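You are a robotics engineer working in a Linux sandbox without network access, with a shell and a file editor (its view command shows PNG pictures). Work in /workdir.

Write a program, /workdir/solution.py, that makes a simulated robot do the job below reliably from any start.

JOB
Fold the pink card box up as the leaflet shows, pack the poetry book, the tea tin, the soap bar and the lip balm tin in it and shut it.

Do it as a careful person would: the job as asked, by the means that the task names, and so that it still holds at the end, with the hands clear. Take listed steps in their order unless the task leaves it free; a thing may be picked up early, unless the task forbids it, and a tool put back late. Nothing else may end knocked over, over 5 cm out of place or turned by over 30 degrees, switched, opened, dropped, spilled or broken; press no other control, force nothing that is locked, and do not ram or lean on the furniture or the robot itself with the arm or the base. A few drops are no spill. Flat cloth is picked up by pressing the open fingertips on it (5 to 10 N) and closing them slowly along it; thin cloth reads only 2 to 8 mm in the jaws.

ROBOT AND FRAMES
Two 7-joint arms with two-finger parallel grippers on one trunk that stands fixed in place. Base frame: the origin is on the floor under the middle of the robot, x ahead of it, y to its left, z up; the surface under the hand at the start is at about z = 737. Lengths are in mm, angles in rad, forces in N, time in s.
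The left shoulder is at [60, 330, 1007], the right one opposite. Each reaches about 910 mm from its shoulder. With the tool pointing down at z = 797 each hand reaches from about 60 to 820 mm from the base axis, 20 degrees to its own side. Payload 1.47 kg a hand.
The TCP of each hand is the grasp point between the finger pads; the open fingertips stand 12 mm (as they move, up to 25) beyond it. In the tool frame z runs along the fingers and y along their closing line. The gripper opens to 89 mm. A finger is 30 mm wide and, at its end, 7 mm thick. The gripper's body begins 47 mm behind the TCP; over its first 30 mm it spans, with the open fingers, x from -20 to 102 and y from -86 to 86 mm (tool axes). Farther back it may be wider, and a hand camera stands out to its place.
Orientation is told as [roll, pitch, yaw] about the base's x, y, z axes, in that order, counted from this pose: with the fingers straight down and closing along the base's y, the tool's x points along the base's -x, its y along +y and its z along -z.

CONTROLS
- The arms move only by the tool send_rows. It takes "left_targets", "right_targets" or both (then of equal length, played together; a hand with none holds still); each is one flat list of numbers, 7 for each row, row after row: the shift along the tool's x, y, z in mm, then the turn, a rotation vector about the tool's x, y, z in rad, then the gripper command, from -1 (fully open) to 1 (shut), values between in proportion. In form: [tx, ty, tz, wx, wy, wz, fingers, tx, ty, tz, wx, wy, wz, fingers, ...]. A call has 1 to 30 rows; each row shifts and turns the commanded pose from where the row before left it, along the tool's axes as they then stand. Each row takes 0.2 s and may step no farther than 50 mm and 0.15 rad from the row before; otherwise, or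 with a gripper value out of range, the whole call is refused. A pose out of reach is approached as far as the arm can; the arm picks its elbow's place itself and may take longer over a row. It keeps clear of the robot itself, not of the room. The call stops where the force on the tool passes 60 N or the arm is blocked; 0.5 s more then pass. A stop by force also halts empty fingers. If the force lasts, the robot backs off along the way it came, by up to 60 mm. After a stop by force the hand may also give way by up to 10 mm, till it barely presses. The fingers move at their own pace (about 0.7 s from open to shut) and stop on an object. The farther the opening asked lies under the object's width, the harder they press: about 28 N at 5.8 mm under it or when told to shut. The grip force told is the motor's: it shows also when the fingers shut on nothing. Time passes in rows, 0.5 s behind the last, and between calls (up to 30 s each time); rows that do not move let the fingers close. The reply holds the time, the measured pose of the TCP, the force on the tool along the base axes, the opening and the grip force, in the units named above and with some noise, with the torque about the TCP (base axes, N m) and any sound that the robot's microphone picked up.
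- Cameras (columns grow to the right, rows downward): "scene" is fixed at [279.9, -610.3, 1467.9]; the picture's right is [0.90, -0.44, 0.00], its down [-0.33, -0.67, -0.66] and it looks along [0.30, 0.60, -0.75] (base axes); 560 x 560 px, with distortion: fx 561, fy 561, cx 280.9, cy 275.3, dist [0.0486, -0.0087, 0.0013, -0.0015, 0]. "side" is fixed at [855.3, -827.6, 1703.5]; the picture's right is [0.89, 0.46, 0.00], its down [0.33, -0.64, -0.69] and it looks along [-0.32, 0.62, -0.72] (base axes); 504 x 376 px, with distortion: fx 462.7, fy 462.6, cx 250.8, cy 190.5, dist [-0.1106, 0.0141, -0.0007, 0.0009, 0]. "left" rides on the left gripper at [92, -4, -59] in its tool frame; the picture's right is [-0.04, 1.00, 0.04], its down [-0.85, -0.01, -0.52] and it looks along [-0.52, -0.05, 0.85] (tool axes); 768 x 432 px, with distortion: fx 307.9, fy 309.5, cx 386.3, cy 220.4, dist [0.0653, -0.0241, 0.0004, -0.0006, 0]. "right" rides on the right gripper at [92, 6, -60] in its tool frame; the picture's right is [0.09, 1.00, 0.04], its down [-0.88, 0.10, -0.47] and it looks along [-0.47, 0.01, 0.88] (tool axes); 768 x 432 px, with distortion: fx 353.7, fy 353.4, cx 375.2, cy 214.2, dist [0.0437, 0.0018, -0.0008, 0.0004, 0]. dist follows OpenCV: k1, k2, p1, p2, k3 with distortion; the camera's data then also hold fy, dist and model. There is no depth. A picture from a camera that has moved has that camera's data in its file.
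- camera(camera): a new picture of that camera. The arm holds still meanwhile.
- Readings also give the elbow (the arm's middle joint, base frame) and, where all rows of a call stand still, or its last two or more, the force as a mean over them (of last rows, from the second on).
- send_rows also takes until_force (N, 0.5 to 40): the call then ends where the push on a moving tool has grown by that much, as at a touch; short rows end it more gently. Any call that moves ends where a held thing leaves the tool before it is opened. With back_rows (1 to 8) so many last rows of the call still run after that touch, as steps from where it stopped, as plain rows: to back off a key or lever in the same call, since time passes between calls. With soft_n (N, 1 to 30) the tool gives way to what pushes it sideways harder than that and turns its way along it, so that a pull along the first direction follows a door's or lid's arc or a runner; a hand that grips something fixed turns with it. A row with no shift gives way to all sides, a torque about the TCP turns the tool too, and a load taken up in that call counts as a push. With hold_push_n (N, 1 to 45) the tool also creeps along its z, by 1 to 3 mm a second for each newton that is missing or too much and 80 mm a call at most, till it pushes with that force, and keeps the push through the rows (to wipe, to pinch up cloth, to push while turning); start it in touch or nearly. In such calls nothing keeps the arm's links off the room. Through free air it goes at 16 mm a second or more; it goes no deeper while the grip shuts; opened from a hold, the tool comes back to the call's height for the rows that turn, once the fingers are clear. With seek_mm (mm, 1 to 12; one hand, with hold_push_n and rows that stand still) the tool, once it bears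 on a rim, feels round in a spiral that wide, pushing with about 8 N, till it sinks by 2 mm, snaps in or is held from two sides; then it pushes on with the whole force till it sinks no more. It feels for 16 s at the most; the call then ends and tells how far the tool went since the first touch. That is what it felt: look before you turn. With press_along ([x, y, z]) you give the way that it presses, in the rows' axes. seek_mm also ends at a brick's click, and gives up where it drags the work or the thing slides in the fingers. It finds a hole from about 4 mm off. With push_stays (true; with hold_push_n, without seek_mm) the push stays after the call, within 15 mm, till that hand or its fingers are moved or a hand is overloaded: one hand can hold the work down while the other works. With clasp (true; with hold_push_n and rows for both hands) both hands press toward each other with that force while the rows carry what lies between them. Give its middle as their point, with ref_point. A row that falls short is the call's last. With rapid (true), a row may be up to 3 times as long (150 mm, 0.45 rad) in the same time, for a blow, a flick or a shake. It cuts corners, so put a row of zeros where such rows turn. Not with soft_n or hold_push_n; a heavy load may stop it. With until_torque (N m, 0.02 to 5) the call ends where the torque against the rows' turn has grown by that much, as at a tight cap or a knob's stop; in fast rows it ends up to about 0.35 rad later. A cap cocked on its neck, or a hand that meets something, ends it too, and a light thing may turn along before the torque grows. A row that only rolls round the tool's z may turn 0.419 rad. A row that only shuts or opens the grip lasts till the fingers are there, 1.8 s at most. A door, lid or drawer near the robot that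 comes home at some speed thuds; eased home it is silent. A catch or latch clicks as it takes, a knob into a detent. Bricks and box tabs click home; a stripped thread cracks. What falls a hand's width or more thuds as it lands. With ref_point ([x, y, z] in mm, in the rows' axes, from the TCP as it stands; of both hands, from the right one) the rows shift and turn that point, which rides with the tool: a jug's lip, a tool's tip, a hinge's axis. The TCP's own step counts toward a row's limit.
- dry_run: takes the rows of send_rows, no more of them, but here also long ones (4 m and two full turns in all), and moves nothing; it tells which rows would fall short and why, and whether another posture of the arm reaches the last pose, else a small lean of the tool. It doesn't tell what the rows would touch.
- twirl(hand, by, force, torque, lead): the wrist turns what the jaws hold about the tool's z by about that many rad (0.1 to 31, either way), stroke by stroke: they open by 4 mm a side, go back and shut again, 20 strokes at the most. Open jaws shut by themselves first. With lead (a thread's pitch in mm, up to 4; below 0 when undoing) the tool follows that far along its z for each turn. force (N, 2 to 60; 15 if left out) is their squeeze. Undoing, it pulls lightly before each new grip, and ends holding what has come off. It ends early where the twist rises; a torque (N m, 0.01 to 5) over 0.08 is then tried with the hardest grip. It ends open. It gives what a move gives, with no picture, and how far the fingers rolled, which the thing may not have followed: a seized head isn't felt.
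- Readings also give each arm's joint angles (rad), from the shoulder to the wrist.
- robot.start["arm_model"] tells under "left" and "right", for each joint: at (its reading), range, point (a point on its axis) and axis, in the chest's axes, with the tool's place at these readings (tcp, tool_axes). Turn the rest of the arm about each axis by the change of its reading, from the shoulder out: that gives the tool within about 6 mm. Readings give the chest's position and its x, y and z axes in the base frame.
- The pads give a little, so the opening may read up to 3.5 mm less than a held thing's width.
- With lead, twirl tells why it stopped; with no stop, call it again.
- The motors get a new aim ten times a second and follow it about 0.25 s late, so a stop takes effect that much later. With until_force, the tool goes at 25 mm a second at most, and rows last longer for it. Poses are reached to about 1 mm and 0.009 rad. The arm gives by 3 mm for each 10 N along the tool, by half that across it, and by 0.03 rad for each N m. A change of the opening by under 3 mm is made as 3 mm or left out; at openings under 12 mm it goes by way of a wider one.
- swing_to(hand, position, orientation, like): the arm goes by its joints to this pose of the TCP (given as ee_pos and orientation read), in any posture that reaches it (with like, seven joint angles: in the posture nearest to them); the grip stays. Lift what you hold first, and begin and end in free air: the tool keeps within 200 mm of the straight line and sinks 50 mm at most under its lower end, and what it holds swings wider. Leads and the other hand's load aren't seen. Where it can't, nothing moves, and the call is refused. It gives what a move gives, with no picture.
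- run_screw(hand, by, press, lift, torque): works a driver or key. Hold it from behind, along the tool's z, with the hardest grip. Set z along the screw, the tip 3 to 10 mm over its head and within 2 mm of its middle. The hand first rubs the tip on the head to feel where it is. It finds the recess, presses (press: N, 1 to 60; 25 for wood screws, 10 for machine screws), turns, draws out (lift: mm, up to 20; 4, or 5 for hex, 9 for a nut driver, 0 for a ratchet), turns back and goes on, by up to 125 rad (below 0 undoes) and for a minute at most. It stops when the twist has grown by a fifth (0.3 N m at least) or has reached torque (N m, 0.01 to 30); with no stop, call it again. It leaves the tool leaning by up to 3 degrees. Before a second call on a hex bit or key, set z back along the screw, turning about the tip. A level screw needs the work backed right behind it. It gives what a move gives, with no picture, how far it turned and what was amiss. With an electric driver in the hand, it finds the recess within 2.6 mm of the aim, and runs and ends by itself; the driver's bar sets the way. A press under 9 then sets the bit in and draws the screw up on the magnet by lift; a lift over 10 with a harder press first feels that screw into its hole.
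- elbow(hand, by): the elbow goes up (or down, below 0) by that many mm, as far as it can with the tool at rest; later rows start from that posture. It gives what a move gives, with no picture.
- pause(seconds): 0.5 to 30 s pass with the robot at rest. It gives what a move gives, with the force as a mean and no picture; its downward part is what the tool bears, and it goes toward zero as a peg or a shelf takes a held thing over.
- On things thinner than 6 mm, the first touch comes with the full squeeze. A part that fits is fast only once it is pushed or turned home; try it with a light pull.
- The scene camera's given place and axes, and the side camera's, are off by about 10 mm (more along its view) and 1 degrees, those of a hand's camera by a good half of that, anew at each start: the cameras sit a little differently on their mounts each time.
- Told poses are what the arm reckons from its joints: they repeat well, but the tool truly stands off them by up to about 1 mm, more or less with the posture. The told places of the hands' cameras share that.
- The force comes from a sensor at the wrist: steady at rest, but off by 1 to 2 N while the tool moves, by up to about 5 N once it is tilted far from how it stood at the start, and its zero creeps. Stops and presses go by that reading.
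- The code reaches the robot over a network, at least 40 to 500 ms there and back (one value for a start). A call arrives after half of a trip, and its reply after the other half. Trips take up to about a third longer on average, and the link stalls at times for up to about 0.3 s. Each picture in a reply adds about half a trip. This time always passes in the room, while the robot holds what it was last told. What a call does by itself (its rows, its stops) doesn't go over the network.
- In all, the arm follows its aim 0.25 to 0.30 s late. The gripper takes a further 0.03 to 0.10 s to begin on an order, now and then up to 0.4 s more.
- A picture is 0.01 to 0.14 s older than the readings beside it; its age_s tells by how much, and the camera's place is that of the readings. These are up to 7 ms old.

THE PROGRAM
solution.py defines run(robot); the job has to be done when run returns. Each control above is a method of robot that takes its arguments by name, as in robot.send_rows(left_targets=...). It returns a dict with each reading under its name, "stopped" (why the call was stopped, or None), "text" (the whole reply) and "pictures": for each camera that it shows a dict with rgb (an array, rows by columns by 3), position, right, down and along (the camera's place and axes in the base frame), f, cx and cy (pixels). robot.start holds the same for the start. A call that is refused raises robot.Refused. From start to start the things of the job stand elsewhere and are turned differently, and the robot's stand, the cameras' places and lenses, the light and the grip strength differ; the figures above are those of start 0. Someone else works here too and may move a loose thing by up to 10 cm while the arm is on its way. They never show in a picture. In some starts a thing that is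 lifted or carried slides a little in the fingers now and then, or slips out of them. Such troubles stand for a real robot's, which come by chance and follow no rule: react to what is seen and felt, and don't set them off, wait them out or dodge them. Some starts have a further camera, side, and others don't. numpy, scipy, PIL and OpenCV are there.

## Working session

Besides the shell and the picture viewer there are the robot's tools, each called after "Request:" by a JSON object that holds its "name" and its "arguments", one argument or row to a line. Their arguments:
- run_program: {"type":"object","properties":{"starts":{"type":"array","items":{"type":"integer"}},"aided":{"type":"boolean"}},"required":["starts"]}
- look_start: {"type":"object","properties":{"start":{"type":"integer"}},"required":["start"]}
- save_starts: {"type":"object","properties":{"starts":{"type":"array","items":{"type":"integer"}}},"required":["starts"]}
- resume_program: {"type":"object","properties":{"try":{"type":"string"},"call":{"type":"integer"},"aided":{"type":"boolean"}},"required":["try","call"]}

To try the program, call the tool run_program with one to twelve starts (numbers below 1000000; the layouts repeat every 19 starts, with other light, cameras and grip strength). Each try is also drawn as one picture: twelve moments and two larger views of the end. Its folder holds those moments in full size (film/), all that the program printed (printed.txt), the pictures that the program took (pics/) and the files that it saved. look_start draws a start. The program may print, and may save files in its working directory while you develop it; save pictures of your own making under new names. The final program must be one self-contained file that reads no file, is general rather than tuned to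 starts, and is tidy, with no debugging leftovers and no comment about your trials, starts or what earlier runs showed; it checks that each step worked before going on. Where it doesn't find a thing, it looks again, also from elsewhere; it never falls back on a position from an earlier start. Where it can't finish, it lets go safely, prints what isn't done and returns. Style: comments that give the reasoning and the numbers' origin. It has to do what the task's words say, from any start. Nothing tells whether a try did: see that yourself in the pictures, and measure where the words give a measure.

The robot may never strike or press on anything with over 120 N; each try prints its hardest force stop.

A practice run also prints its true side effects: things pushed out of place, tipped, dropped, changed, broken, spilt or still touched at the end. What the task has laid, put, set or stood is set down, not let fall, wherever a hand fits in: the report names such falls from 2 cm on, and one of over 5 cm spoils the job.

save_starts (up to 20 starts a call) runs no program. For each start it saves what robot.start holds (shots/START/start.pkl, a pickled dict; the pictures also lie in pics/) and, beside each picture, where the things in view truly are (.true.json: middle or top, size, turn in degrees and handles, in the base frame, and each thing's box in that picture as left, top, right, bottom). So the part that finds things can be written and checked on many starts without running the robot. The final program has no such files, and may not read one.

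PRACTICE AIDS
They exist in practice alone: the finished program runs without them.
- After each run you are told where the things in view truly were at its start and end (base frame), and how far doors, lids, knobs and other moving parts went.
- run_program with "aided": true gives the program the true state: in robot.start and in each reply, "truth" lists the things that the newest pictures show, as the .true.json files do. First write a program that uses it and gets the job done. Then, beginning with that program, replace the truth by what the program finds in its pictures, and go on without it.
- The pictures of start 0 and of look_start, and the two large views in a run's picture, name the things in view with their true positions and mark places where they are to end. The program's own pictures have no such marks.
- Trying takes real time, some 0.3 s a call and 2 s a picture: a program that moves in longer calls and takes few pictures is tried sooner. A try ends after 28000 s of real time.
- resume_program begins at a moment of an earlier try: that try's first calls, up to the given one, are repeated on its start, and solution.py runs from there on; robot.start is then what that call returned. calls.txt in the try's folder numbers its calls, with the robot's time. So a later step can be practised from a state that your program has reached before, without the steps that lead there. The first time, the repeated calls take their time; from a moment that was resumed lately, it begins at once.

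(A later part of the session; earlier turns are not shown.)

```bash
cd /workdir && cat src/40_fold.py
```

```text
# ----------------------------------------------------------------------------
# Folding: one hand pins the blank to the table, the other one bends a panel
# ----------------------------------------------------------------------------

def pad_poses(bench, crease, out, heading):
    """Poses for a finger's pad that faces a crease from the direction `out`."""
    def pose(reach, h, lean=8):
        tip = [*(crease + reach * unit(out)), h]
        return bench.box.pose(tip, heading, lean * unit(out), PAD_OPENING, unit(out))
    return pose


def prise(bench, hand, pad, out, length, stiff):
    """Bend up a panel that lies flat, so that a finger gets under it afterwards.

    No finger fits under flat card. So the pad's lower edge pushes on the card's
    edge, toward the crease, and takes it up by friction. `stiff` is the force
    that bends the panel; with a friction of 0.4 to 0.9, the push has to be up to three
    times that. Bent by 50 degrees, the panel stays up by about 20.
    """
    arms = bench.arms
    way, up = np.array([*unit(out), 0]), np.array([0, 0, 1])
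    arc = np.array([2, 4, 6, 9, 12, 16, 22, 30, 40, 50])
    radial = np.outer(cosd(arc), way) + np.outer(sind(arc), up)
    rising = np.outer(-sind(arc), way) + np.outer(cosd(arc), up)
    pin = bench.pins[OTHER[hand]]
    for push, down in (stiff + 8, 5), (stiff + 11, 5), (stiff + 14, 8), (stiff + 14, 5):
        # The pin holds by friction on both faces of the card, 0.4 together at the least.
        bench.pins[OTHER[hand]] = pin[0], np.clip(push / .36, pin[1], 46)
        bench.fly({hand: pad(length + 7, 12)})
        unloaded = arms.force(hand)
        bench.work(hand, [pad(length + 7, 0), pad(length, 0), pad(length, 0)],
                   [down * up, down * up + 2 * way, down * up + push * way], step=3, settle=1)
        dbg.show(bench, 'in', hand)  #D
        # The pad now tells where the edge is, better than the camera did.
        outward, felt = bench.box.axes @ way, arms.measured(hand)
        off = (felt.pos - pad(length, 0).pos) @ outward + (felt.width - PAD_OPENING) / 2
        dbg.log('   off', round(off, 1))  #D
        bench.box = shifted(bench.box, np.clip(off, -4, 4) * outward)
        bench.work(hand, [pad(length * cosd(a), 1 + length * sind(a)) for a in arc],
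                   push * radial - stiff * np.minimum(arc / 16, 1)[:, None] * rising,
                   step=2.5, settle=1)
        dbg.show(bench, 'lifted', hand)  #D
        held = np.linalg.norm(arms.force(hand) - unloaded) > .7 * stiff
        bench.pins[OTHER[hand]] = pin
        bench.work(hand, pad(length + 4, length * sind(arc[-1])), step=8)
        if held:
            return
    raise Unfinished('a panel does not come up from the table')


def fold_panel(bench, hand, pad, out, length, stiff, angle):
    """Push a raised panel over to `angle` and keep it there till the crease has set."""
    def at(a):
        # The pad bears on the panel's edge with 9 mm to spare, later on its face.
        lean = np.interp(a, [15, 50, 90, 140], [8, 14, 14, 0])
        edge = length * unit(a) + CARD / 2 * np.array([sind(a), 1 - cosd(a)])
        reach, h = edge - 9 * unit(max(a, 90 - lean))
        return pad(reach, max(h, 3), lean)

    arc = np.linspace(15, angle, 12)
    loads = [stiff * np.array([*(sind(a) * unit(out)), max(-cosd(a), 0)]) for a in arc]
    bench.fly({hand: pad(length + 4, .7 * length)})
    bench.work(hand, pad(length + 4, 3), step=5)
    bench.work(hand, [at(a) for a in arc], loads, step=6)
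    bench.arms.wait(6)
    dbg.show(bench, 'over', hand)  #D
    bench.work(hand, [at(a) for a in np.linspace(angle, angle / 2, 4)] + [pad(.8 * length, 70)], step=12)
    bench.withdraw(hands=[hand])


def fold_side(bench, hand):
    """Card springs back by 40 % of its bend, so a side goes far over to stay upright."""
    k, out = SIGN[hand], OUTWARD[hand]
    pad = pad_poses(bench, (k * SIDE_U, 0), out, 90)
    bench.pin(OTHER[hand], (-55 * k, 0), 90, (-12 * k, 0), lambda: pad(WALL + 7, 160))
    if bench.bends.get(hand + ' side', 0) < 15:
        prise(bench, hand, pad, out, WALL, 2.7)
    fold_panel(bench, hand, pad, out, WALL, 2.7, 158)
    # On the way over, its ears meet the card below and get bent outward.
    bench.bends = bench.bends | {hand + ' front ear': -22, hand + ' back ear': -22}


def fold_ears(bench, hand):
    """Sweep both ears of a side inward with the shut fingers, and as far over.

    The hand leans back and pushes low down: higher up it would lever the side
    inward, and the ear's tip would dip into the slot in the floor.
    """
    k = SIGN[hand]

    def at(end, a, up=0):
        # The fingers, 30 by 26 mm, just touch the ear 10 mm from its tip.
        clear = 15 * abs(cosd(a)) + 13 * abs(sind(a)) + CARD / 2
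        u, v = (46 if end < 0 else 40.5) * unit(90 + a) + clear * unit(a)
        tip = [k * (SIDE_U + u), end * (EAR_V + v), np.interp(a, [45, 115], [6, 11]) + up]
        return bench.box.pose(tip, OUTWARD[hand], (-3 * k, 9 * end))

    def sweep(end, name):
        """False if the ear has caught, as the whole box then turns instead."""
        bench.pin(OTHER[hand], (-42 * k, 12), 90, (-18 * k, 15), lambda: at(-1, -58, 150))
        place = bench.box
        bench.fly({hand: at(end, -58, 64)})
        bench.work(hand, at(end, -58, 8), step=20)
        bench.work(hand, [at(end, a) for a in np.linspace(-55, 158, 15)], step=8)
        bench.arms.wait(3)
        dbg.show(bench, 'ear', hand)  #D
        bench.work(hand, [at(end, a) for a in (135, 110, 90, 72)] + [at(end, 72, 60)], step=14)
        bench.fly({hand: bench.box.pose([120 * k, 0, 160], OUTWARD[hand])})
        bench.locate({name: 87})
        return bench.lies_at(place)

    for end, name in (-1, hand + ' front ear'), (1, hand + ' back ear'):
        if not any(sweep(end, name) for _ in range(3)):
            raise Unfinished(f'the {name} catches on the way in')


def fold_front_wall(bench, hand):
    """Raise the front wall, with the inner wall still standing on top of it."""
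    k = SIGN[hand]
    pad = pad_poses(bench, (18 * k, -WALL_V), 270, OUTWARD[hand])
    bench.pin(OTHER[hand], (-42 * k, 12), 90, (-18 * k, 15), lambda: pad(100, 160))
    bench.fly({hand: pad(100, 80)})
    # Friction first kinks the strip at its double crease, 47 mm from the edge;
    # the push is nearly in line with the pin, so the blank does not turn.
    if bench.bends.get('front wall', 0) < 10 and bench.bends.get('wall top', 0) < 10:
        prise(bench, hand, pad_poses(bench, (-20 * k, -99), 270, OUTWARD[hand]), 270, 47, 4.5)
    bench.work(hand, [pad(100, 25), pad(100, 10)], step=12)
    bench.work(hand, pad(100, 3), step=4)
    bench.work(hand, [pad(*p) for p in ((84, 3), (80, 13), (76, 25), (69, 38), (58, 52))], step=5)
    bench.work(hand, [pad(*p, 10) for p in ((38, 65), (15, 74), (-8, 76), (-19, 75))], step=8)
    bench.arms.wait(2)
    dbg.show(bench, 'step4', hand)  #D
    bench.work(hand, [pad(10, 74, 10), pad(40, 66, 15), pad(60, 66, 15), pad(60, 100, 15)], step=15)
    bench.fly({hand: bench.box.pose([120 * k, -40, 160], OUTWARD[hand])})


def roll_inner_wall(bench, hand):
    """Roll the inner wall over the ears and keep it down by pinning the floor before it."""
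    k = SIGN[hand]

    def at(wall, bend, press=5, beyond=0):
        """The fingers on the inner wall, `bend` degrees on from a front wall at `wall`."""
        slope = wall + bend - 90
        lean = np.interp(slope, [-40, 0, 110, 170], [-30, -15, -15, 5])
        along, normal = unit(90 - slope), unit(180 - slope)
        corners = np.array([(7, 0), (-7, 0), (-13, 7), (13, 7)]) @ turn([0, 0, lean])[:2, :2]
        point = (np.array([-WALL_V, CARD / 2]) + WALL * unit(180 - wall)
                 + 7 * unit(180 - wall - min(.7 * bend, 90))
                 + (np.interp(slope, [0, 45, 90, 180], [24, 31, 33, 36]) + beyond) * along
                 + (CARD / 2 + max(-corners @ normal)) * normal)
        give = press * normal * ([1.3, .5] if press > 0 else 1)
        return bench.box.pose([22 * k, *(point - give)], OUTWARD[hand], (0, lean))

    bench.pin(OTHER[hand], (-42 * k, 12), 90, (-18 * k, 15),
              lambda: bench.box.pose([120 * k, -40, 160], OUTWARD[hand]))
    bench.fly({hand: raised(at(50, 22, -20, 45), 25)})
    bench.work(hand, [at(50, 22, -20, 45), at(50, 22, -20)])
    bench.work(hand, [at(*p) for p in ((50, 22, 0), (62, 26, 1), (76, 32, 2), (84, 40, 3), (85, 50))], step=6)
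    bench.work(hand, [at(*p) for p in ((85, 65), (85, 80), (85, 95), (86, 110), (87, 125),
                                       (88, 140), (89, 155), (90, 166))], step=3)
    dbg.show(bench, 'rolled', hand)  #D
    bench.press(hand, (22 * k, -23), OUTWARD[hand], (8 * k, 0), 20)
    latch_inner_wall(bench, OTHER[hand])
    stand_back(bench)


def latch_inner_wall(bench, hand):
    """Pinch the double wall flat, which runs the tabs into their slots, and press them home."""
    k = SIGN[hand]

    def at(width, h, outside=-57, rock=0):
        tip = [60 * k, outside + max(width, 10) / 2, h]
        return bench.box.pose(tip, OUTWARD[hand], (14 * k, -rock), width)

    def flat():
        return bench.arms.measured(hand).width < 4 * CARD  # wall, ear and inner wall, and some air

    bench.withdraw(90, [hand])
    bench.fly({hand: at(50, 75, -66)})
    bench.work(hand, at(50, 15, -66), step=12)
    bench.work(hand, [at(50, 9, -66)] + [at(width, 9) for width in (36, 28, 22, 16, 10, 0)],
               step=3, settle=3)
    dbg.show(bench, 'pinch', hand)  #D
    for rock in 6, 9, 12, 12:
        if not flat():  # the tabs have wedged on the floor: rocking the hand lifts them
            bench.work(hand, [at(0, 10, rock=rock), at(0, 9)], spin=2, settle=2)
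            dbg.show(bench, 'ROCKED', hand)  #D
    latched = flat()
    bench.work(hand, at(26, 9, -64), settle=3)
    bench.work(hand, at(26, 62, -64), step=14)
    if not latched:
        raise Unfinished('the inner wall does not lie against the front wall')
    bench.work(hand, at(0, 62, -56), settle=3)
    bench.press(hand, (60 * k, -50), OUTWARD[hand], (14 * k, 0), 28, WALL + CARD)


def stand_back(bench):
    """Both hands off the box and beside it, where their cameras see all of it."""
    bench.withdraw(160)
    bench.fly({hand: bench.box.pose([170 * SIGN[hand], 40, 200], OUTWARD[hand]) for hand in HANDS})


def side_grip(bench, hand, tilt, width, off=0):
    """The pose for gripping a side wall with the tray tipped up about its back crease."""
    front, up = np.array([38, 22.5]) + off * unit(48)
    v, h = front * unit(180 - tilt) + up * unit(90 - tilt)
    return bench.box.pose([SIGN[hand] * SIDE_U, WALL_V + v, CARD / 2 + h], 90,
                          (0, min(tilt, 88) - 42), width)


def grip_side(bench, hand, tilt):
    bench.fly({hand: side_grip(bench, hand, tilt, 34, 80)})
    bench.work(hand, side_grip(bench, hand, tilt, 34), step=14)
    bench.work(hand, side_grip(bench, hand, tilt, 0), settle=3)
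    dbg.show(bench, 'grip', hand)  #D
    if not 1 < bench.arms.measured(hand).width < 2 * CARD:
        raise Unfinished('the side wall is not between the fingers')


def release_side(bench, hand, tilt):
    bench.work(hand, side_grip(bench, hand, tilt, 30), settle=3)
    bench.work(hand, side_grip(bench, hand, tilt, 30, 85), step=20)


def fold_back_wall(bench, hand):
    """Fold the back crease by tipping the tray up while the lid stays on the table.

    The crease springs back to about 45 degrees, where the box rests on its lid.
    That leaves the lid's wings and flap flat, to be folded like the sides.
    """
    k = SIGN[hand]
    bench.pin(OTHER[hand], (-50 * k, WING_V), 90, (-12 * k, 9),
              lambda: bench.box.pose([150 * k, 40, 160]))
    grip_side(bench, hand, 0)
    arc = [*range(10, 90, 10), 87, 92]
    bench.work(hand, [side_grip(bench, hand, a, 0) for a in arc],
               [[0, *7 * unit(210 - a)] for a in arc], step=5, spin=3, settle=1)
    dbg.show(bench, 'up', hand)  #D
    bench.arms.wait(6)
    bench.work(hand, [side_grip(bench, hand, a, 0) for a in (80, 65, 50)], step=5, spin=4)
    release_side(bench, hand, 50)
    bench.fly({hand: bench.box.pose([160 * k, 60, 160], 90 - 45 * k)})


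def fold_wing(bench, hand):
    k, out = SIGN[hand], OUTWARD[hand]
    pad = pad_poses(bench, (k * WING_U, WING_V), out, 90)
    bench.pin(OTHER[hand], (-42 * k, 145), 90 + 25 * k, (-18 * k, 0), lambda: pad(WING + 7, 160))
    if bench.bends.get(hand + ' wing', 0) < 15:
        prise(bench, hand, pad, out, WING, 3)
    fold_panel(bench, hand, pad, out, WING, 3.5, 155)


def fold_flap(bench, hand):
    """The flap is bent just past square: its springing against the front wall keeps the lid shut."""
    k = SIGN[hand]
    middle, aside = (pad_poses(bench, (u * k, FLAP_V), 90, OUTWARD[hand]) for u in (10, 55))
    bench.pin(OTHER[hand], (-42 * k, 145), 90 + 25 * k, (-18 * k, 0), lambda: aside(0, 160))
    bench.fly({hand: middle(FLAP + 7, 70)})
    if bench.bends.get('flap', 0) < 15:
        prise(bench, hand, middle, 90, FLAP, 5.5)
    fold_panel(bench, hand, aside, 90, FLAP, 4.5, 104)


def tip_tray_down(bench, hand):
    """Tip the box from its lid back onto its floor."""
    k, tilt = SIGN[hand], bench.bends['tray']
    bench.withdraw()
    bench.fly({OTHER[hand]: bench.box.pose([-220 * k, 40, 200], OUTWARD[OTHER[hand]])})
    grip_side(bench, hand, tilt)
    bench.work(hand, [side_grip(bench, hand, a, 0) for a in np.linspace(tilt, 0, 4)],
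               step=5, spin=4, settle=1)
    release_side(bench, hand, 0)
    stand_back(bench)


def shut_lid(bench, hand):
    """One hand brings the lid over, while the other holds the tray and then tucks the flap in."""
    k, front, box = SIGN[hand], OTHER[hand], bench.box
    hinge = np.array([WALL_V, WALL + CARD / 2])

    def behind(wall, below, off=0):
        """The fingers' front edge on the lid's top corner, `below` their tips."""
        v, h = (FLAP_V - WALL_V) * unit(wall) + [WALL_V + 17 + off, CARD / 2] - below * unit(80)
        return box.pose([30 * k, v, h], 90, (0, 10))

    def on_lid(slope, reach, lean):
        """The tips' front edge on the lid, `reach` from its hinge, with the back wall upright."""
        v, h = hinge + reach * unit(180 - slope) + CARD / 2 * unit(90 - slope) + 15 * unit(-lean)
        return box.pose([30 * k, v, h], 90, (0, lean))

    def in_front(v, h, lean=8):
        return box.pose([-20 * k, v, h], 270, (0, -lean))

    def on_flap(slope, bend, off=0):
        """The tips' rear edge on the flap. It slides up the flap, so friction bears the lid."""
        way = 180 - slope + bend
        return in_front(*(hinge + LID * unit(180 - slope) + (CARD / 2 + off) * unit(way - 90)
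                          + np.interp(bend, [55, 105], [28, 22]) * unit(way) - 15 * unit(8)))

    wall = bench.bends['back wall']
    bench.withdraw(200)
    bench.fly({hand: box.pose([100 * k, -30, 200]), front: box.pose([-150 * k, -60, 150], 270)})
    bench.fly({hand: behind(wall, -60, 15), front: in_front(-66, 90, 21)})
    bench.press(front, (-20 * k, -66), 270, (0, -21), 28, WALL + CARD - 9.3)
    bench.work(hand, behind(wall, 35, 15), step=20)
    bench.work(hand, [behind(*p) for p in ((wall, 35), (60, 30), (80, 26), (98, 24))], step=10)
    dbg.show(bench, 'up', *HANDS)  #D
    way = (75, 72, 12), (66, 52, 16), (57, 34, 20), (48, 22, 25), (36, 22, 25)
    bench.work(hand, [on_lid(*p) for p in way],
               [[0, *130 / reach * unit(115 - slope)] for slope, reach, _ in way], step=5, settle=1)
    # Pressed flat on the lid over its hinge, the fingertips both pin the box and set the lid's slope.
    bench.work(hand, on_lid(30, 22, 30), [0, 1, 20], step=4, settle=1)
    dbg.show(bench, 'pinned', hand)  #D
    # Pressed so steeply, the box would shoot forward: the front hand stays before it as a stop.
    touch, _ = bench.pins.pop(front)
    bench.pins[hand] = on_lid(30, 22, 30), 20
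    bench.work(front, [touch] + [in_front(*p, 21) for p in ((-74, 38), (-73, 32), (-70, 25))], step=4)
    bench.pins[hand] = on_lid(19, 22, 19), 20
    bench.work(front, in_front(-70, 13, 21), spin=3, settle=1)
    dbg.show(bench, 'stop', *HANDS)  #D
    bench.work(front, [in_front(-110, 20, 15), on_flap(19, 52, 18)], step=12, settle=1)
    dbg.show(bench, 'free', *HANDS)  #D
    for slope, bend in (20, 58), (23, 74), (25, 90), (24, 109), (21, 109), (18, 107), (15, 105):
        if bench.arms.force(hand)[2] < 8:
            raise Unfinished('the box has slipped from under the hand on its lid')
        bench.pins[hand] = on_lid(slope, 22, slope), 20
        load = np.interp(bend, [55, 105], [0, 6]) * unit(90 - slope + bend)
        bench.work(front, on_flap(slope, bend), [0, *load], step=4, settle=1)
        if slope not in (21, 18): dbg.show(bench, f'{slope}', *HANDS)  #D
    bench.pins[hand] = on_lid(10, 22, 10), 25
    bench.work(front, on_flap(15, 105, 15), step=6)
    dbg.show(bench, 'off', *HANDS)  #D
    bench.work(front, [in_front(-72, 85), box.pose([-75 * k, -39, 85], 270, (-15 * k, -6))], step=20)
    bench.press(front, (-75 * k, -39), 270, (-15 * k, -6), 12, WALL + CARD)
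    bench.arms.wait(10)
    stand_back(bench)
```

```bash
cd /workdir && cat src/30_vision.py
```

```text
# ----------------------------------------------------------------------------
# Seeing
# ----------------------------------------------------------------------------

def disc(radius):
    size = 2 * int(round(radius)) + 1
    return cv2.getStructuringElement(cv2.MORPH_ELLIPSE, (size, size))


def grown(mask, radius):
    """The mask grown by `radius` pixels, or shrunk if that is below 0."""
    change = cv2.dilate if radius > 0 else cv2.erode
    return change(mask.astype(np.uint8), disc(abs(radius))) > 0


def filled(shape, polygons):
    mask = np.zeros(shape, np.uint8)
    for polygon in polygons:
        cv2.fillPoly(mask, [np.round(polygon).astype(np.int32)], 1)
    return mask > 0


def sample(image, pixels, outside=0):
    return ndimage.map_coordinates(image, [pixels[..., 1], pixels[..., 0]], float, 1, cval=outside)


def tint(rgb):
    """Red and blue against green. Shade does not change it, and a colour cast only shifts it."""
    logs = np.log(rgb.astype(np.float32) + 8)
    return logs[..., [0, 2]] - logs[..., [1]]


def coloured(tints, hues, least):
    hue = np.degrees(np.arctan2(tints[..., 1], tints[..., 0]))
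    return ((hue - hues[0]) % 360 < hues[1] - hues[0]) & (np.linalg.norm(tints, axis=-1) > least)


class Camera:
    """What is learnt of a hand's camera: its colour cast and the error of its told place."""

    def __init__(self, pictures):
        pixels = np.concatenate([cv2.blur(picture['rgb'], (5, 5))[::4, ::4].reshape(-1, 3)
                                 for picture in pictures])
        pixels = pixels[pixels.max(axis=1) < 230]  # not overexposed
        brightest = pixels[pixels[:, 1] >= np.percentile(pixels[:, 1], 90)]  # the white table
        self.cast = np.median(tint(brightest), axis=0)
        self.error = np.zeros(6)  # shift (mm) and turn (degrees) in the camera's axes


class View:
    """A picture, sorted into pink card, bare table and whatever may hide either."""

    def __init__(self, picture, camera):
        self.picture, self.camera = picture, camera
        self.lens = np.array([[picture['f'], 0, picture['cx']],
                              [0, picture.get('fy', picture['f']), picture['cy']], [0, 0, 1]])
        self.distortion = np.array(picture.get('dist', np.zeros(5)), float)
        rgb = cv2.GaussianBlur(picture['rgb'].astype(np.float32), (0, 0), .7)
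        self.shape = rgb.shape[:2]
        full = rgb > 240  # such a channel is brighter than it reads, which pales the tint
        self.tint = np.clip(tint(rgb) - camera.cast, np.where(full[..., [0, 2]], 0, -np.inf),
                            np.where(full[..., [1]], 0, np.inf))
        least = np.where(full[..., 0], .06, .12)  # half the card's tint
        self.light = rgb[..., 1] / np.percentile(rgb[..., 1], 90)
        # Unlike the tint, the excess of red falls off evenly across a blurred border,
        # whether the white table or the card's dark cut edge lies beyond it.
        red = self.light * np.expm1(self.tint[..., 0])
        self.card = (coloured(self.tint, (-25, 42), least) & (self.light > .15)
                     & (red > cv2.dilate(red, disc(3)) / 2))
        self.bare = (np.linalg.norm(self.tint, axis=-1) < least) & (self.light > .4)
        self.hidden = grown(grown(~(self.card | self.bare), -3), 6)
        inside, outside = (cv2.distanceTransform(mask.astype(np.uint8), cv2.DIST_L2, 5)
                           for mask in (self.card, ~self.card))
        self.off_card = np.where(self.card, .5 - inside, outside - .5)

    def place(self):
        """The camera's position and its axes, as columns."""
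        axes = np.transpose([self.picture[name] for name in ('right', 'down', 'along')])
        error = self.camera.error
        return self.picture['position'] + axes @ error[:3], axes @ turn(error[3:])

    def project(self, points):
        eye, axes = self.place()
        local = (points - eye) @ axes
        x, y = np.moveaxis(local[..., :2] / np.maximum(local[..., 2:], 5), -1, 0)
        k1, k2, p1, p2, k3 = self.distortion
        r2 = np.minimum(x * x + y * y, 2.5)  # the lens model ends at the picture's corners
        scale = 1 + r2 * (k1 + r2 * (k2 + r2 * k3)) + 2 * (p1 * y + p2 * x)
        return np.stack([x * scale + p2 * r2, y * scale + p1 * r2, 0 * x + 1], -1) @ self.lens[:2].T

    def ground(self, pixels, z):
        """Where the rays through these pixels meet the height z."""
        eye, axes = self.place()
        flat = cv2.undistortPoints(np.float64(pixels).reshape(-1, 1, 2), self.lens, self.distortion)
        rays = np.insert(flat[:, 0], 2, 1, axis=1) @ axes.T
        return (eye + rays * (z - eye[2]) / np.minimum(rays[:, 2:], -1e-3))[:, :2]

    def outlines(self, box, bends):
        corners = faces(box, bends, self.picture['position'])
        return np.split(self.project(np.vstack(corners)), np.cumsum([len(c) for c in corners[:-1]]))

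    def rim(self, box, bends):
        """The pixels of points along all edges of the panels, and the mm that a pixel is there."""
        eye = self.picture['position']
        points = RIM @ np.vstack(faces(box, bends, eye))
        return self.project(points), np.linalg.norm(points - eye, axis=1) / self.lens[0, 0]


def rim_weights():
    """The matrix that makes points along the panels' edges out of their corners."""
    blocks = []
    for _, corners in PANELS.values():
        own = np.eye(len(corners))
        counts = np.linalg.norm(corners - np.roll(corners, 1, axis=0), axis=1) // 4
        blocks.append([f * own[i] + (1 - f) * own[i - 1]
                       for i, count in enumerate(counts) for f in (np.arange(count) + .5) / count])
    return block_diag(*blocks)


RIM = rim_weights()


def shifted(box, change):
    return Frame(box.origin + [change[0], change[1], 0], box.yaw + change[2])


def agreement(views, box, bends):
    """Pixels of card less pixels of table, within the outline that the box would have."""
    masks = [filled(view.shape, view.outlines(box, bends)) for view in views]
    return sum(np.count_nonzero(mask & view.card) - np.count_nonzero(mask & view.bare)
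               for view, mask in zip(views, masks))


def search_box(views, box, bends):
    """Slide and turn the box in ever smaller steps till it covers the pink best."""
    for step in 32, 16, 8, 4:
        changes, last = np.diag([step, step, step / 2.5]), None
        while box is not last:
            trials = [box] + [shifted(box, change) for change in (*changes, *-changes)]
            last, box = box, max(trials, key=lambda trial: agreement(views, trial, bends))
    return box


def follow_box(views, box, before, after):
    """Roughly find a box that may have slid, and whose creases were to go from `before` to `after`.

    Where the views can't tell, a crease is taken to have gone there.
    """
    creases = [name for name in after if after[name] != before.get(name, 0)]

    def score(place, bends):
        return agreement(views, place, bends) - 6 * sum(abs(bends[n] - after[n]) for n in creases)

    found = []
    for done in (1, .5, 0) if creases else (1,):
        place = box
        bends = {name: done * after[name] + (1 - done) * before.get(name, 0) for name in after}
        for _ in range(2):
            place = search_box(views, place, bends)
            for name in creases:
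                trials = [{**bends, name: a} for a in np.arange(after[name] % 5 - 30, 105, 5)]
                bends = max(trials, key=lambda trial: score(place, trial))
        found.append((place, bends))
    return max(found, key=lambda state: score(*state))


def fit_box(views, box, bends, cameras=()):
    """Lay the box's outline on the pink's border, to a fraction of a pixel.

    Fits the box's place, its bends and the errors of `cameras`. Returns the place,
    the bends and the share of the outline in sight that lies on the border.
    """
    # How far each unknown may well be from what it is taken for, in mm or degrees.
    doubt = np.array([30, 30, 10] + [2] * len(bends) + [2, 2, 2, .2, .2, .2] * len(cameras))

    def state(x):
        for camera, error in zip(cameras, x[3 + len(bends):].reshape(-1, 6)):
            camera.error = error
        return shifted(box, x), {name: bends[name] + by for name, by in zip(bends, x[3:])}

    def gaps(x):
        rims = [view.rim(*state(x)) for view in views]
        return np.concatenate([sample(view.off_card, pixels[used]) * scale[used]
                               for view, (pixels, scale), used in zip(views, rims, in_sight)])

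    def misfit(x):
        return np.append(np.tanh(gaps(x) / slack), x / doubt)  # far outliers do not pull

    x = np.zeros(len(doubt))
    for slack in 12, 5, 2.5, 1.5:
        in_sight = []
        for view in views:
            blind = grown(filled(view.shape, view.outlines(*state(x))), 3)
            blind = np.pad((grown(blind, -5) | view.hidden)[8:-8, 8:-8], 8, constant_values=True)
            in_sight.append(sample(blind, view.rim(*state(x))[0], 1) < .5)
        x = least_squares(misfit, x, lambda x: approx_fprime(x, misfit, .05), x_scale=doubt, max_nfev=8).x
    found = np.abs(gaps(x)) < 3
    return *state(x), found.sum() / max(len(found), 100)


# hues and least: the range and the strength of a gift's tint. skirt: how far down
# from its top that colour reaches. size: its middling length and width.
Kind = namedtuple('Kind', 'hues least skirt size')
GIFTS = {'soap bar': Kind((43, 88), .25, 18, (59, 36)),
         'tea tin': Kind((195, 255), .25, 7, (62, 38)),
         'poetry book': Kind((90, 150), .22, 3, (60, 40)),
         'lip balm tin': Kind((262, 296), .4, 7, (38, 38))}
GIFT_HEIGHT = 18
Gift = namedtuple('Gift', 'middle yaw size')  # yaw: the way that its length runs


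def rectangle(middle, yaw, size):
    corners = np.array([(1, 1), (-1, 1), (-1, -1), (1, -1)]) * size / 2
    return middle + corners @ [unit(yaw), unit(yaw + 90)]


def sightings(view, name, z):
    """All patches of a gift's colour and size, taken to stand on the height z."""
    kind = GIFTS[name]
    strength = np.linalg.norm(view.tint, axis=-1) * coloured(view.tint, kind.hues, kind.least)
    mask = grown(grown(strength > .45 * cv2.dilate(strength, disc(3)), -1), 1)
    patches, _ = cv2.findContours(grown(grown(mask, 2), -2).astype(np.uint8),
                                  cv2.RETR_EXTERNAL, cv2.CHAIN_APPROX_SIMPLE)
    for patch in patches:
        hull = cv2.convexHull(patch)[:, 0]
        if cv2.contourArea(hull) < 100 or hull.min() < 2 or (hull[:, ::-1] + 3 > view.shape).any():
            continue
        # The patch's far edges are those of the top, its near ones those of the skirt's foot.
        top, foot = (np.float32(view.ground(hull, z + GIFT_HEIGHT - down)) for down in (0, kind.skirt))
        area, both = cv2.intersectConvexConvex(top, foot)
        if area > 0:
            middle, size, yaw = cv2.minAreaRect(both)
            gift = Gift(np.array(middle), yaw + 90 * (size[1] > size[0]), np.sort(size)[::-1] + 2)
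            if np.abs(gift.size / kind.size - 1).max() < .25:
                yield gift


def find_gift(views, name, z, near=None):
    """The sighting that agrees best with the others, or None. `near`: where it was last."""
    found = [gift for view in views for gift in sightings(view, name, z)
             if near is None or np.linalg.norm(gift.middle - near.middle) < 130]
    return min(found, default=None, key=lambda gift: np.abs(gift.size - GIFTS[name].size).mean() / 4
               + sum(min(np.linalg.norm(gift.middle - other.middle), 20) for other in found))


CELL = 3  # of the maps of the table, which cover all that the hands reach
GRID = np.stack(np.meshgrid(np.arange(0, 1050, CELL), np.arange(-750, 750, CELL)), -1)


def cell(points):
    return (np.asarray(points)[..., :2] - GRID[0, 0]) / CELL


def patch_of(*polygons):
    return filled(GRID.shape[:2], map(cell, polygons))


def from_above(views, masks, z):
    """The share of the views that have a cell in their mask; one alone gives a half at most."""
    total, count = 0, 1
    for view, mask in zip(views, masks):
        pixels = view.project(np.insert(GRID.astype(float), 2, z, axis=-1))
        total = total + sample(mask, pixels)
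        count = count + sample(mask | (view.light > .3), pixels)  # black fingers have no vote
    return total / count


def footprint(box, bends):
    return patch_of(*(box.base(corners) for corners, _ in fold_up(bends)))


def find_box(views, z, bends):
    """Start from the widest stretch of pink and try all ways round."""
    pink = cv2.GaussianBlur(from_above(views, [view.card for view in views], z), (0, 0), 80 / CELL)
    middle = GRID.reshape(-1, 2)[np.argmax(pink)]
    return max((search_box(views, centred([*middle, z], yaw), bends) for yaw in range(0, 360, 30)),
               key=lambda box: agreement(views, box, bends))


def map_table(views, box):
    """Masks of the table top, and of the part of it that is seen to be empty.

    Floor, wall and leaflet may be as pale as the table, but an edge parts them
    from the smooth stretch that the blank lies on.
    """
    smooth = []
    for view in views:
        shade = cv2.GaussianBlur(np.log(view.light + .05), (0, 0), 1.2)
        parts, _ = ndimage.label(grown(view.bare & (np.hypot(*np.gradient(shade)) < .012), -2))
        blank = filled(view.shape, view.outlines(box, {}))
        border = np.bincount(parts[grown(blank, 14) & (parts > 0) & (view.light > .6)], minlength=1)
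        smooth.append(grown(np.isin(parts, np.flatnonzero(border > .12 * border.sum())), 4))
    blank = footprint(box, {})
    empty = grown(grown(from_above(views, smooth, box.origin[2]) > .55, -2), 2)
    parts, _ = ndimage.label(empty | grown(blank, 15 / CELL))
    empty = parts == np.median(parts[blank])
    corners = cv2.convexHull(GRID[empty & ~grown(blank, 15 / CELL)].astype(np.float32))[:, 0]
    return patch_of(corners), empty
```

```bash
cd /workdir && cat src/50_carry.py src/60_place.py src/70_run.py
```

```text
# ----------------------------------------------------------------------------
# Carrying the gifts
# ----------------------------------------------------------------------------

GRIP_H = 4     # the fingertips over a gift's underside
CARRY_H = 58   # a gift's underside on its way: 12 mm over the box's walls
FINGER = 16    # a finger's thickness as far up as the walls reach
ROW_END = 92   # along u; beyond it, the lid's wings come down

Grip = namedtuple('Grip', 'hand heading lean')  # heading: of the camera, in the base frame


def span(gift, heading):
    """The gift's size between the jaws."""
    return gift.size[int(abs(wrap(heading - gift.yaw, 180)) < 45)]


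def grip_pose(bench, gift, grip):
    """A leaning hand, which reaches farther, leans away from its camera and not across the jaws."""
    return bench.table.pose([*gift.middle, GRIP_H + 12 * sind(grip.lean)], grip.heading,
                            -grip.lean * unit(grip.heading), span(gift, grip.heading))


def view_pose(pose, shift=20):
    """From here the camera looks steeply down on what the hand would take at `pose`."""
    return Pose(pose.pos - pose.rot @ [shift, 0, 120], pose.rot, OPEN)


def in_box(bench, gift):
    u, v, _ = bench.box.local([*gift.middle, 0])
    return 'inner wall' in bench.bends and abs(u) < SIDE_U and abs(v) < WALL_V


def fits_for_packing(name, gift, grip):
    """There is room for fingers before and behind the row of gifts, and round the first one."""
    lengthwise = span(gift, grip.heading) == gift.size[0]
    return not grip.lean and (name == 'lip balm tin' or lengthwise != (name == 'soap bar'))


def choose_grip(bench, name, packing):
    gift, box = bench.gifts[name], bench.box
    folded = footprint(box, bench.bends) & bool(bench.bends)
    tray, free = (patch_of(box.base([(u, -45, 0), (104, -45, 0), (104, 55, 0), (u, 55, 0)]))
                  for u in (-SIDE_U, bench.taken))
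    occupied = bench.gift_map(but=name) | bench.clutter | folded & ~free
    lid = folded & ~grown(tray, 15 / CELL)

    def cost(grip):
        pose = grip_pose(bench, gift, grip)
        aside = (pose.width / 2 + 12) * unit(grip.heading + 90)
        fingers = patch_of(*(rectangle(gift.middle + k * aside, grip.heading, (32, 20))
                             for k in (1, -1)))
        return (bench.strain(grip.hand, raised(pose, CARRY_H)) + 10 * grip.lean
                + 3000 * (occupied[fingers].mean() + lid[under_camera(pose)].mean())
                + 500 * (packing and not fits_for_packing(name, gift, grip)))

    return min((Grip(hand, gift.yaw + a, lean) for hand in HANDS for lean in (0, 20, 35)
                for a in range(0, 360, 15 if name == 'lip balm tin' else 90)), key=cost)


def lower(bench, hand, pose):
    """Go down till something is touched; returns how far short of `pose` that was."""
    bench.arms.move({hand: pose}, step=4, until_force=5)
    return (bench.arms.measured(hand).pos - pose.pos)[2]


def holds(bench, hand, width):
    return abs(bench.arms.measured(hand).width - width) < 8


def look_at(bench, name, hand, pose, floor=0):
    """See closely a gift that should lie where the hand would take it at `pose`."""
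    for shift in 20, -20:
        bench.fly({hand: view_pose(pose, shift)})
        views = bench.look(hand)
        seen = find_gift(views, name, bench.table.origin[2] + floor, bench.gifts[name])
        dbg.gift(bench, views, name, seen)  #D
        if seen:
            return seen
    return None


def pick_up(bench, name, packing):
    """Look closely and take a gift. Returns the grip, or None if it has to be tried anew."""
    grip = choose_grip(bench, name, packing)
    hand, known = grip.hand, bench.gifts[name]
    dbg.log('pick', name, grip.hand, round(grip.heading), grip.lean, known.middle)  #D
    bench.straighten_arms()
    bench.step_aside(OTHER[hand])
    pose = grip_pose(bench, known, grip)
    bench.fly({hand: raised(view_pose(pose), 40)})
    seen = look_at(bench, name, hand, pose)
    bench.gifts[name] = gift = seen or bench.seek(name)
    twist = 0 if name == 'lip balm tin' else wrap(gift.yaw - known.yaw, 180)
    if not seen or np.linalg.norm(gift.middle - known.middle) > 12 or abs(twist) > 12:
        return None
    grip = grip._replace(heading=grip.heading + twist)
    pose = grip_pose(bench, gift, grip)
    opened = pose._replace(width=pose.width + (8 if in_box(bench, gift) else 16))
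    bench.fly({hand: raised(opened, 50)})
    if lower(bench, hand, opened) < 4:
        bench.arms.move({hand: pose._replace(width=0)}, settle=4)
        dbg.show(bench, f'gripped {pose.width:.1f}', hand)  #D
        if holds(bench, hand, pose.width):
            bench.arms.move({hand: raised(pose._replace(width=0), CARRY_H)}, step=10)
            if holds(bench, hand, pose.width):
                return grip
    bench.arms.move({hand: bench.arms.aim[hand]._replace(width=opened.width)}, settle=3)
    return None


def carry(bench, grip, place):
    """Bring the gift in hand over its place, round the open lid. False if it slips out."""
    hand, arms, box = grip.hand, bench.arms, bench.box
    above = raised(grip_pose(bench, place, grip), CARRY_H)
    way = [above._replace(width=0)]
    u, v, h = box.local(arms.aim[hand].pos)
    if v > WALL_V and in_box(bench, place):
        corners = box.base([(np.sign(u) * max(abs(u), 200), w, h) for w in (v, -20)])
        way = [arms.aim[hand]._replace(pos=corner) for corner in corners] + way
    for pose in way:
        if holds(bench, hand, above.width):
            bench.fly({hand: pose}, step=25)
    return holds(bench, hand, above.width)


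def set_down(bench, name, grip, place, floor):
    """Set the gift in hand down at the height `floor`. False if it is lost or meets something."""
    hand, arms = grip.hand, bench.arms
    pose = grip_pose(bench, place, grip)
    if not carry(bench, grip, place):
        dbg.show(bench, 'LOST', hand)  #D
        return False
    short = lower(bench, hand, raised(pose._replace(width=0), floor - 5)) - 5
    dbg.show(bench, f'lowered {short:.1f}', hand)  #D
    # A gift that has slid in the fingers touches a little early, one on another gift 16 mm early.
    arrived = short < 12 and holds(bench, hand, pose.width)
    if arrived:
        arms.move({hand: arms.aim[hand]._replace(width=arms.measured(hand).width + 8)}, settle=3)
    bench.gifts[name] = place
    arms.move({hand: raised(pose, CARRY_H)._replace(width=arms.aim[hand].width)}, step=10)
    return arrived


def park(bench, name, grip, keep_clear):
    """Set the gift in hand down on the nearest free spot that is in easy reach."""
    def room(mask):
        return CELL * ndimage.distance_transform_edt(~mask)

    gift = bench.gifts[name]
    radius = np.hypot(*gift.size) / 2
    for _ in range(4):
        if not holds(bench, grip.hand, span(gift, grip.heading)):
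            return
        # A finger beside the gift needs 25 mm. Only the zone to be kept clear allows no skimping.
        slack = np.min([room(bench.clutter | bench.gift_map(but=name)) - radius - 27,
                        room(~bench.top) - radius - 15, 5 * (room(keep_clear) - radius - 8),
                        685 - np.linalg.norm(GRID - SHOULDER[grip.hand][:2], axis=-1)], axis=0)
        best = np.argmin(np.linalg.norm(GRID - gift.middle, axis=-1) - 100 * np.minimum(slack, 0))
        if slack.flat[best] < -20:
            break
        place = gift._replace(middle=GRID.reshape(-1, 2)[best].astype(float))
        dbg.log('park', name, place.middle, slack.flat[best])  #D
        if set_down(bench, name, grip, place, 0):
            return
        keep_clear = keep_clear | patch_of(rectangle(*place))
    raise Unfinished(f'there is no room to set the {name} down')


def clear_away(bench, zone):
    """Park the gifts that lie in a zone."""
    for _ in range(12):
        inside = bench.gifts_in(zone)
        if not inside:
            return
        grip = pick_up(bench, inside[0], packing=False)
        if grip:
            park(bench, inside[0], grip, zone)
    raise Unfinished('a gift is still in the way')


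def slot(bench, name):
    """A gift's place in the row, which begins a finger's room from the box's left side."""
    length, width = size = bench.gifts[name].size
    spare = ROW_END - bench.taken - sum(gift.size[1] for gift in bench.gifts.values())
    gap = np.clip(spare / len(bench.gifts), 2.5, 6)
    u = max(bench.taken + gap, -SIDE_U + FINGER + 5) + width / 2
    v = max(-WALL_V + 3 * CARD + FINGER + 3 + length / 2, 2)  # a finger fits behind the front wall
    return Gift(bench.box.base([u, v, 0])[:2], bench.box.yaw + 90, size)


def put_in(bench, name, grip):
    """Lay the gift in hand in the box, and see that it lies there clear of the lid's wings."""
    if carry(bench, grip, slot(bench, name)):
        held = bench.gifts[name]
        bench.locate()
        bench.gifts[name] = held
    place = slot(bench, name)
    if not set_down(bench, name, grip, place, CARD):
        return False
    seen = look_at(bench, name, grip.hand, grip_pose(bench, place, grip), CARD)
    bench.gifts[name] = gift = seen or place
    u = bench.box.local([*gift.middle, 0])[0]
    if not in_box(bench, gift) or abs(u) + gift.size[1] / 2 > ROW_END + 5:
        return False
    bench.taken = u + bench.gifts.pop(name).size[1] / 2
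    return True


def pack(bench, name):
    """A gift that can't be taken the right way round where it lies is first parked elsewhere."""
    for _ in range(8):
        grip = pick_up(bench, name, packing=True)
        if grip and fits_for_packing(name, bench.gifts[name], grip):
            heading = 270 if name == 'soap bar' else OUTWARD[OTHER[grip.hand]]
            grip = grip._replace(heading=bench.box.yaw + heading)
            if put_in(bench, name, grip):
                return
        if grip:
            park(bench, name, grip, grown(footprint(bench.box, bench.bends), 30 / CELL))
    raise Unfinished(f'the {name} does not get into the box')


# ----------------------------------------------------------------------------
# Laying the blank where both hands can work on it
# ----------------------------------------------------------------------------

def both_halves(half):
    return np.array([(u, v, 0) for u, v in half] + [(-u, v, 0) for u, v in half[::-1]], float)


# The blank, the room round it that the fingers need while they fold it, and the part
# of it that is pressed on and so has to lie on the table.
BLANK = both_halves([(102, -149), (150, -90), (150, 80), (137, 175), (86, 231)])
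FOLDING_ROOM = both_halves([(50, -182), (140, -125), (185, -95), (185, 90), (170, 180), (80, 262)])
BORNE = both_halves([(SIDE_U + 8, -WALL_V - 8), (SIDE_U + 8, FLAP_V)])
# Where the shut fingers stand in the outline's notches with 1 mm to spare, and the way
# out (degrees): between front ear and inner wall, and between back ear and wing.
FRONT_NOTCH, BACK_NOTCH = (120, -115, -45), (137.5, 109, 25)

Hold = namedtuple('Hold', 'notch side heading')


def choose_place(bench):
    """The place with the most reach to spare that has the floor on the table and room round it.

    Returns it with the hand that leads: the one that works at the lid's far end.
    """
    def cost(choice):
        box, lead = choice
        k = SIGN[lead]
        spare = min(spare_reach(lead, box.pose([10 * k, 221, 30], 90, (0, 8))),  # at the flap
                    spare_reach(OTHER[lead], box.pose([-50 * k, WING_V, 30], 90, (-12 * k, 9))))
        room = patch_of(box.base(FOLDING_ROOM))
        return (np.count_nonzero(patch_of(box.base(BORNE)) & ~bench.top)
                + np.count_nonzero(room & bench.clutter)
                + 30 * np.mean(~bench.top[room]) + 6 * len(bench.gifts_in(room))
                + np.linalg.norm(box.origin - bench.box.origin) / 40
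                + abs(box.origin[0] - 400) / 20 + abs(box.origin[1]) / 20 - min(spare, 45))

    # Off the middle, the box turns to face the robot, which keeps both wrists within their range.
    return min(((Frame(bench.table.base([x, y, 0]), -90 + y / 12), lead) for lead in HANDS
                for x in range(370, 481, 6) for y in range(-160, 161, 10)), key=cost)


def plan_slide(bench, goal):
    """Find where the blank has room to turn on its way to `goal`, with the fingers on the table.

    Returns the blank's frames along the way, and the area that it sweeps.
    """
    start, end = (box.base([0, MIDDLE_V, 0]) for box in (bench.box, goal))
    yaws = bench.box.yaw, bench.box.yaw + wrap(goal.yaw - bench.box.yaw)
    clutter = grown(bench.clutter, 9 / CELL)
    off_table = CELL * ndimage.distance_transform_edt(~grown(bench.top, -12 / CELL))
    plans = []
    for shift in np.mgrid[-20:161:20, -120:121:20, 0:1].reshape(3, -1).T:
        spot = end + shift
        corners = [*start, yaws[0]], [*spot, yaws[0]], [*spot, yaws[1]], [*end, yaws[1]]
        way = [centred(row[:3], row[3]) for a, b, count in zip(corners, corners[1:], (5, 19, 5))
               for row in np.linspace(a, b, count)]
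        swept = grown(patch_of(*(box.base(BLANK) for box in way)), 9 / CELL)
        fingers = cell([box.base(both_halves([BACK_NOTCH[:2]])) for box in way])
        cost = (5 * np.count_nonzero(swept & clutter) + 200 * len(bench.gifts_in(swept))
                + 100 * sample(off_table, fingers).max()
                + np.linalg.norm(shift) + np.linalg.norm(spot - start))
        plans.append((cost, way, swept))
    return min(plans, key=lambda plan: plan[0])[1:]


def notch_pose(box, hold, h, out=0):
    u, v = hold.notch[:2] + out * unit(hold.notch[2])
    return box.pose([hold.side * u, v, h], hold.heading)


def choose_holds(bench, way):
    """A notch for each hand, on opposite sides of the blank, so that it is caged between them.

    Returns them with the part of the way that they are good for.
    """
    unsafe = ~grown(bench.top, -9 / CELL) | grown(bench.clutter | bench.gift_map(), 30 / CELL)
    choices = []
    pairs = (BACK_NOTCH, BACK_NOTCH), (BACK_NOTCH, FRONT_NOTCH), (FRONT_NOTCH, BACK_NOTCH)
    for (a, b), side, first, second in product(pairs, (1, -1), (0, 180), (0, 180)):
        holds = {'left': Hold(a, side, first), 'right': Hold(b, -side, second)}
        poses = {hand: [notch_pose(box, holds[hand], 0) for box in way] for hand in HANDS}
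        left, right = (np.array([pose.pos for pose in poses[hand]]) for hand in HANDS)
        apart = (left - right)[:, 1]  # the arms have to stay side by side
        worst = np.maximum.accumulate(
            [*([bench.strain(hand, pose) for pose in poses[hand]] for hand in HANDS),
             3000 * sample(unsafe, cell([left, right])).max(axis=0),
             -5 * np.minimum(apart, 200) + 5000 * (apart < -40)], axis=1).sum(axis=0)
        choices += [(worst[last] - 100 * last, holds, way[:last + 1])
                    for last in range(min(10, len(way) - 1), len(way))]
    return min(choices, key=lambda choice: choice[0])[1:]


def slide(bench, way):
    """Push the blank along by its edges: on its face, the fingertips would only slip."""
    holds, way = choose_holds(bench, way)
    dbg.log('holds', holds, len(way))  #D

    def poses(box, h, out=0):
        return {hand: notch_pose(box, hold, h, out) for hand, hold in holds.items()}

    bench.withdraw(160)
    bench.fly(poses(way[0], 160, 12))
    bench.locate()
    if bench.lies_at(way[0]):
        way = [bench.box] + way[1:]
        bench.fly(poses(way[0], GIFT_HEIGHT + 8, 12))
        # Aimed 2 mm under the table's top, the fingertips skim it with about 5 N.
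        steps = [poses(way[0], -2, 12)] + [poses(box, -2) for box in way]
        if bench.arms.move({hand: [step[hand] for step in steps[:2]] for hand in HANDS}, step=3):
            dbg.show(bench, 'slide', *HANDS)  #D
            bench.arms.move({hand: [step[hand] for step in steps[2:]] for hand in HANDS}, step=10)
        dbg.show(bench, 'slid', *HANDS)  #D
        bench.box = min(way, key=lambda box: bench.arms.miss('left', poses(box, 0)['left']))
        bench.arms.move(poses(bench.box, 6, 6), step=4)
        bench.withdraw(160)
        bench.locate()


def lay_out(bench):
    """Bring the blank to its place, parking gifts that are in its way. Returns the leading hand."""
    goal, lead = choose_place(bench)
    dbg.lead = lead  #D
    dbg.log('goal', goal.origin, round(goal.yaw), lead)  #D
    for _ in range(10):
        way, swept = plan_slide(bench, goal)
        dbg.log('way', [(way[i].origin[:2], round(way[i].yaw)) for i in (0, 5, 23, -1)], np.count_nonzero(swept & bench.clutter))  #D
        clear_away(bench, swept | patch_of(goal.base(FOLDING_ROOM)))
        bench.straighten_arms()
        if bench.lies_at(goal):
            bench.withdraw(160)
            bench.calibrate()
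            return lead
        # The wrists have room to turn by 65 degrees; then the hands take a new hold.
        slide(bench, [box for box in way if abs(wrap(box.yaw - way[0].yaw)) <= 65])
    raise Unfinished('the blank does not slide to where it can be folded')

# ----------------------------------------------------------------------------
# The job
# ----------------------------------------------------------------------------

def let_go(bench):
    """Open a hand that grips card, set a gift down where it is, and lift the hands clear."""
    arms = bench.arms
    for hand in HANDS:
        width = arms.measured(hand).width
        if hand not in bench.pins and width > arms.aim[hand].width + 1:
            if width > 25 and arms.aim[hand].width == 0:
                lower(bench, hand, raised(arms.aim[hand], -bench.table.local(arms.tip(hand))[2]))
            arms.move({hand: arms.aim[hand]._replace(width=max(width + 8, 30))}, settle=3)
    bench.withdraw(160)


def crease(bench, fold, hand, bends, slack=17):
    """Do a step of the leaflet till the cameras show its creases within `slack` of these angles."""
    for _ in range(3):
        clear_away(bench, patch_of(bench.box.base(FOLDING_ROOM)))
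        bench.straighten_arms()
        try:
            fold(bench, hand)
            trouble = None
        except Unfinished as error:
            trouble = error
            dbg.log('TROUBLE', error)  #D
            let_go(bench)
            stand_back(bench)
        bench.locate(bends)
        wrong = [name for name, angle in bends.items() if abs(bench.bends[name] - angle) > slack]
        if not wrong:
            return
        dbg.log('WRONG', wrong)  #D
    raise trouble or Unfinished(f'the {wrong[0]} does not stay folded')


def steps(lead):
    """The leaflet's steps, with the angles at which the creases come to rest."""
    other = OTHER[lead]
    for hand in lead, other:
        yield f'fold the {hand} side up', crease, fold_side, hand, {hand + ' side': 88}
    for hand in other, lead:
        yield (f'fold the {hand} ears in', crease, fold_ears, hand,
               {hand + ' front ear': 87, hand + ' back ear': 87})
    yield ('fold the front wall up', crease, fold_front_wall, lead,
           {'front wall': 46, 'wall top': 16, 'inner wall': 6})
    yield ('roll the inner wall in', crease, roll_inner_wall, lead,
           {'front wall': 89, 'wall top': 91, 'inner wall': 88})
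    yield 'fold the back wall up', crease, fold_back_wall, lead, {'tray': 46}
    for hand in other, lead:
        yield f'fold the {hand} wing', crease, fold_wing, hand, {hand + ' wing': 90}
    yield 'fold the flap', crease, fold_flap, lead, {'flap': 59}
    yield 'set the box on its floor', crease, tip_tray_down, lead, {'tray': 0, 'back wall': 44}
    for name in GIFTS:
        yield f'pack the {name}', pack, name
    yield 'shut the lid', crease, shut_lid, lead, {'back wall': 88, 'lid': 92, 'flap': 88}, 11


def run(robot):
    robot = dbg.wrap(robot)  #D
    bench = Bench(robot)
    to_do = list(steps('right'))
    try:
        bench.survey()
        to_do = list(steps(lead=lay_out(bench)))
        while to_do:
            _, step, *arguments = to_do[0]
            dbg.mark(bench, _)  #D
            step(bench, *arguments)
            del to_do[0]
        print('The box is folded, packed and shut.')
    except (Unfinished, robot.Refused) as error:
        print(f'Gave up, as {error}. Not done: ' + ', '.join(what for what, *_ in to_do))
        with suppress(Unfinished, robot.Refused):
            let_go(bench)
    dbg.state()  #D
```

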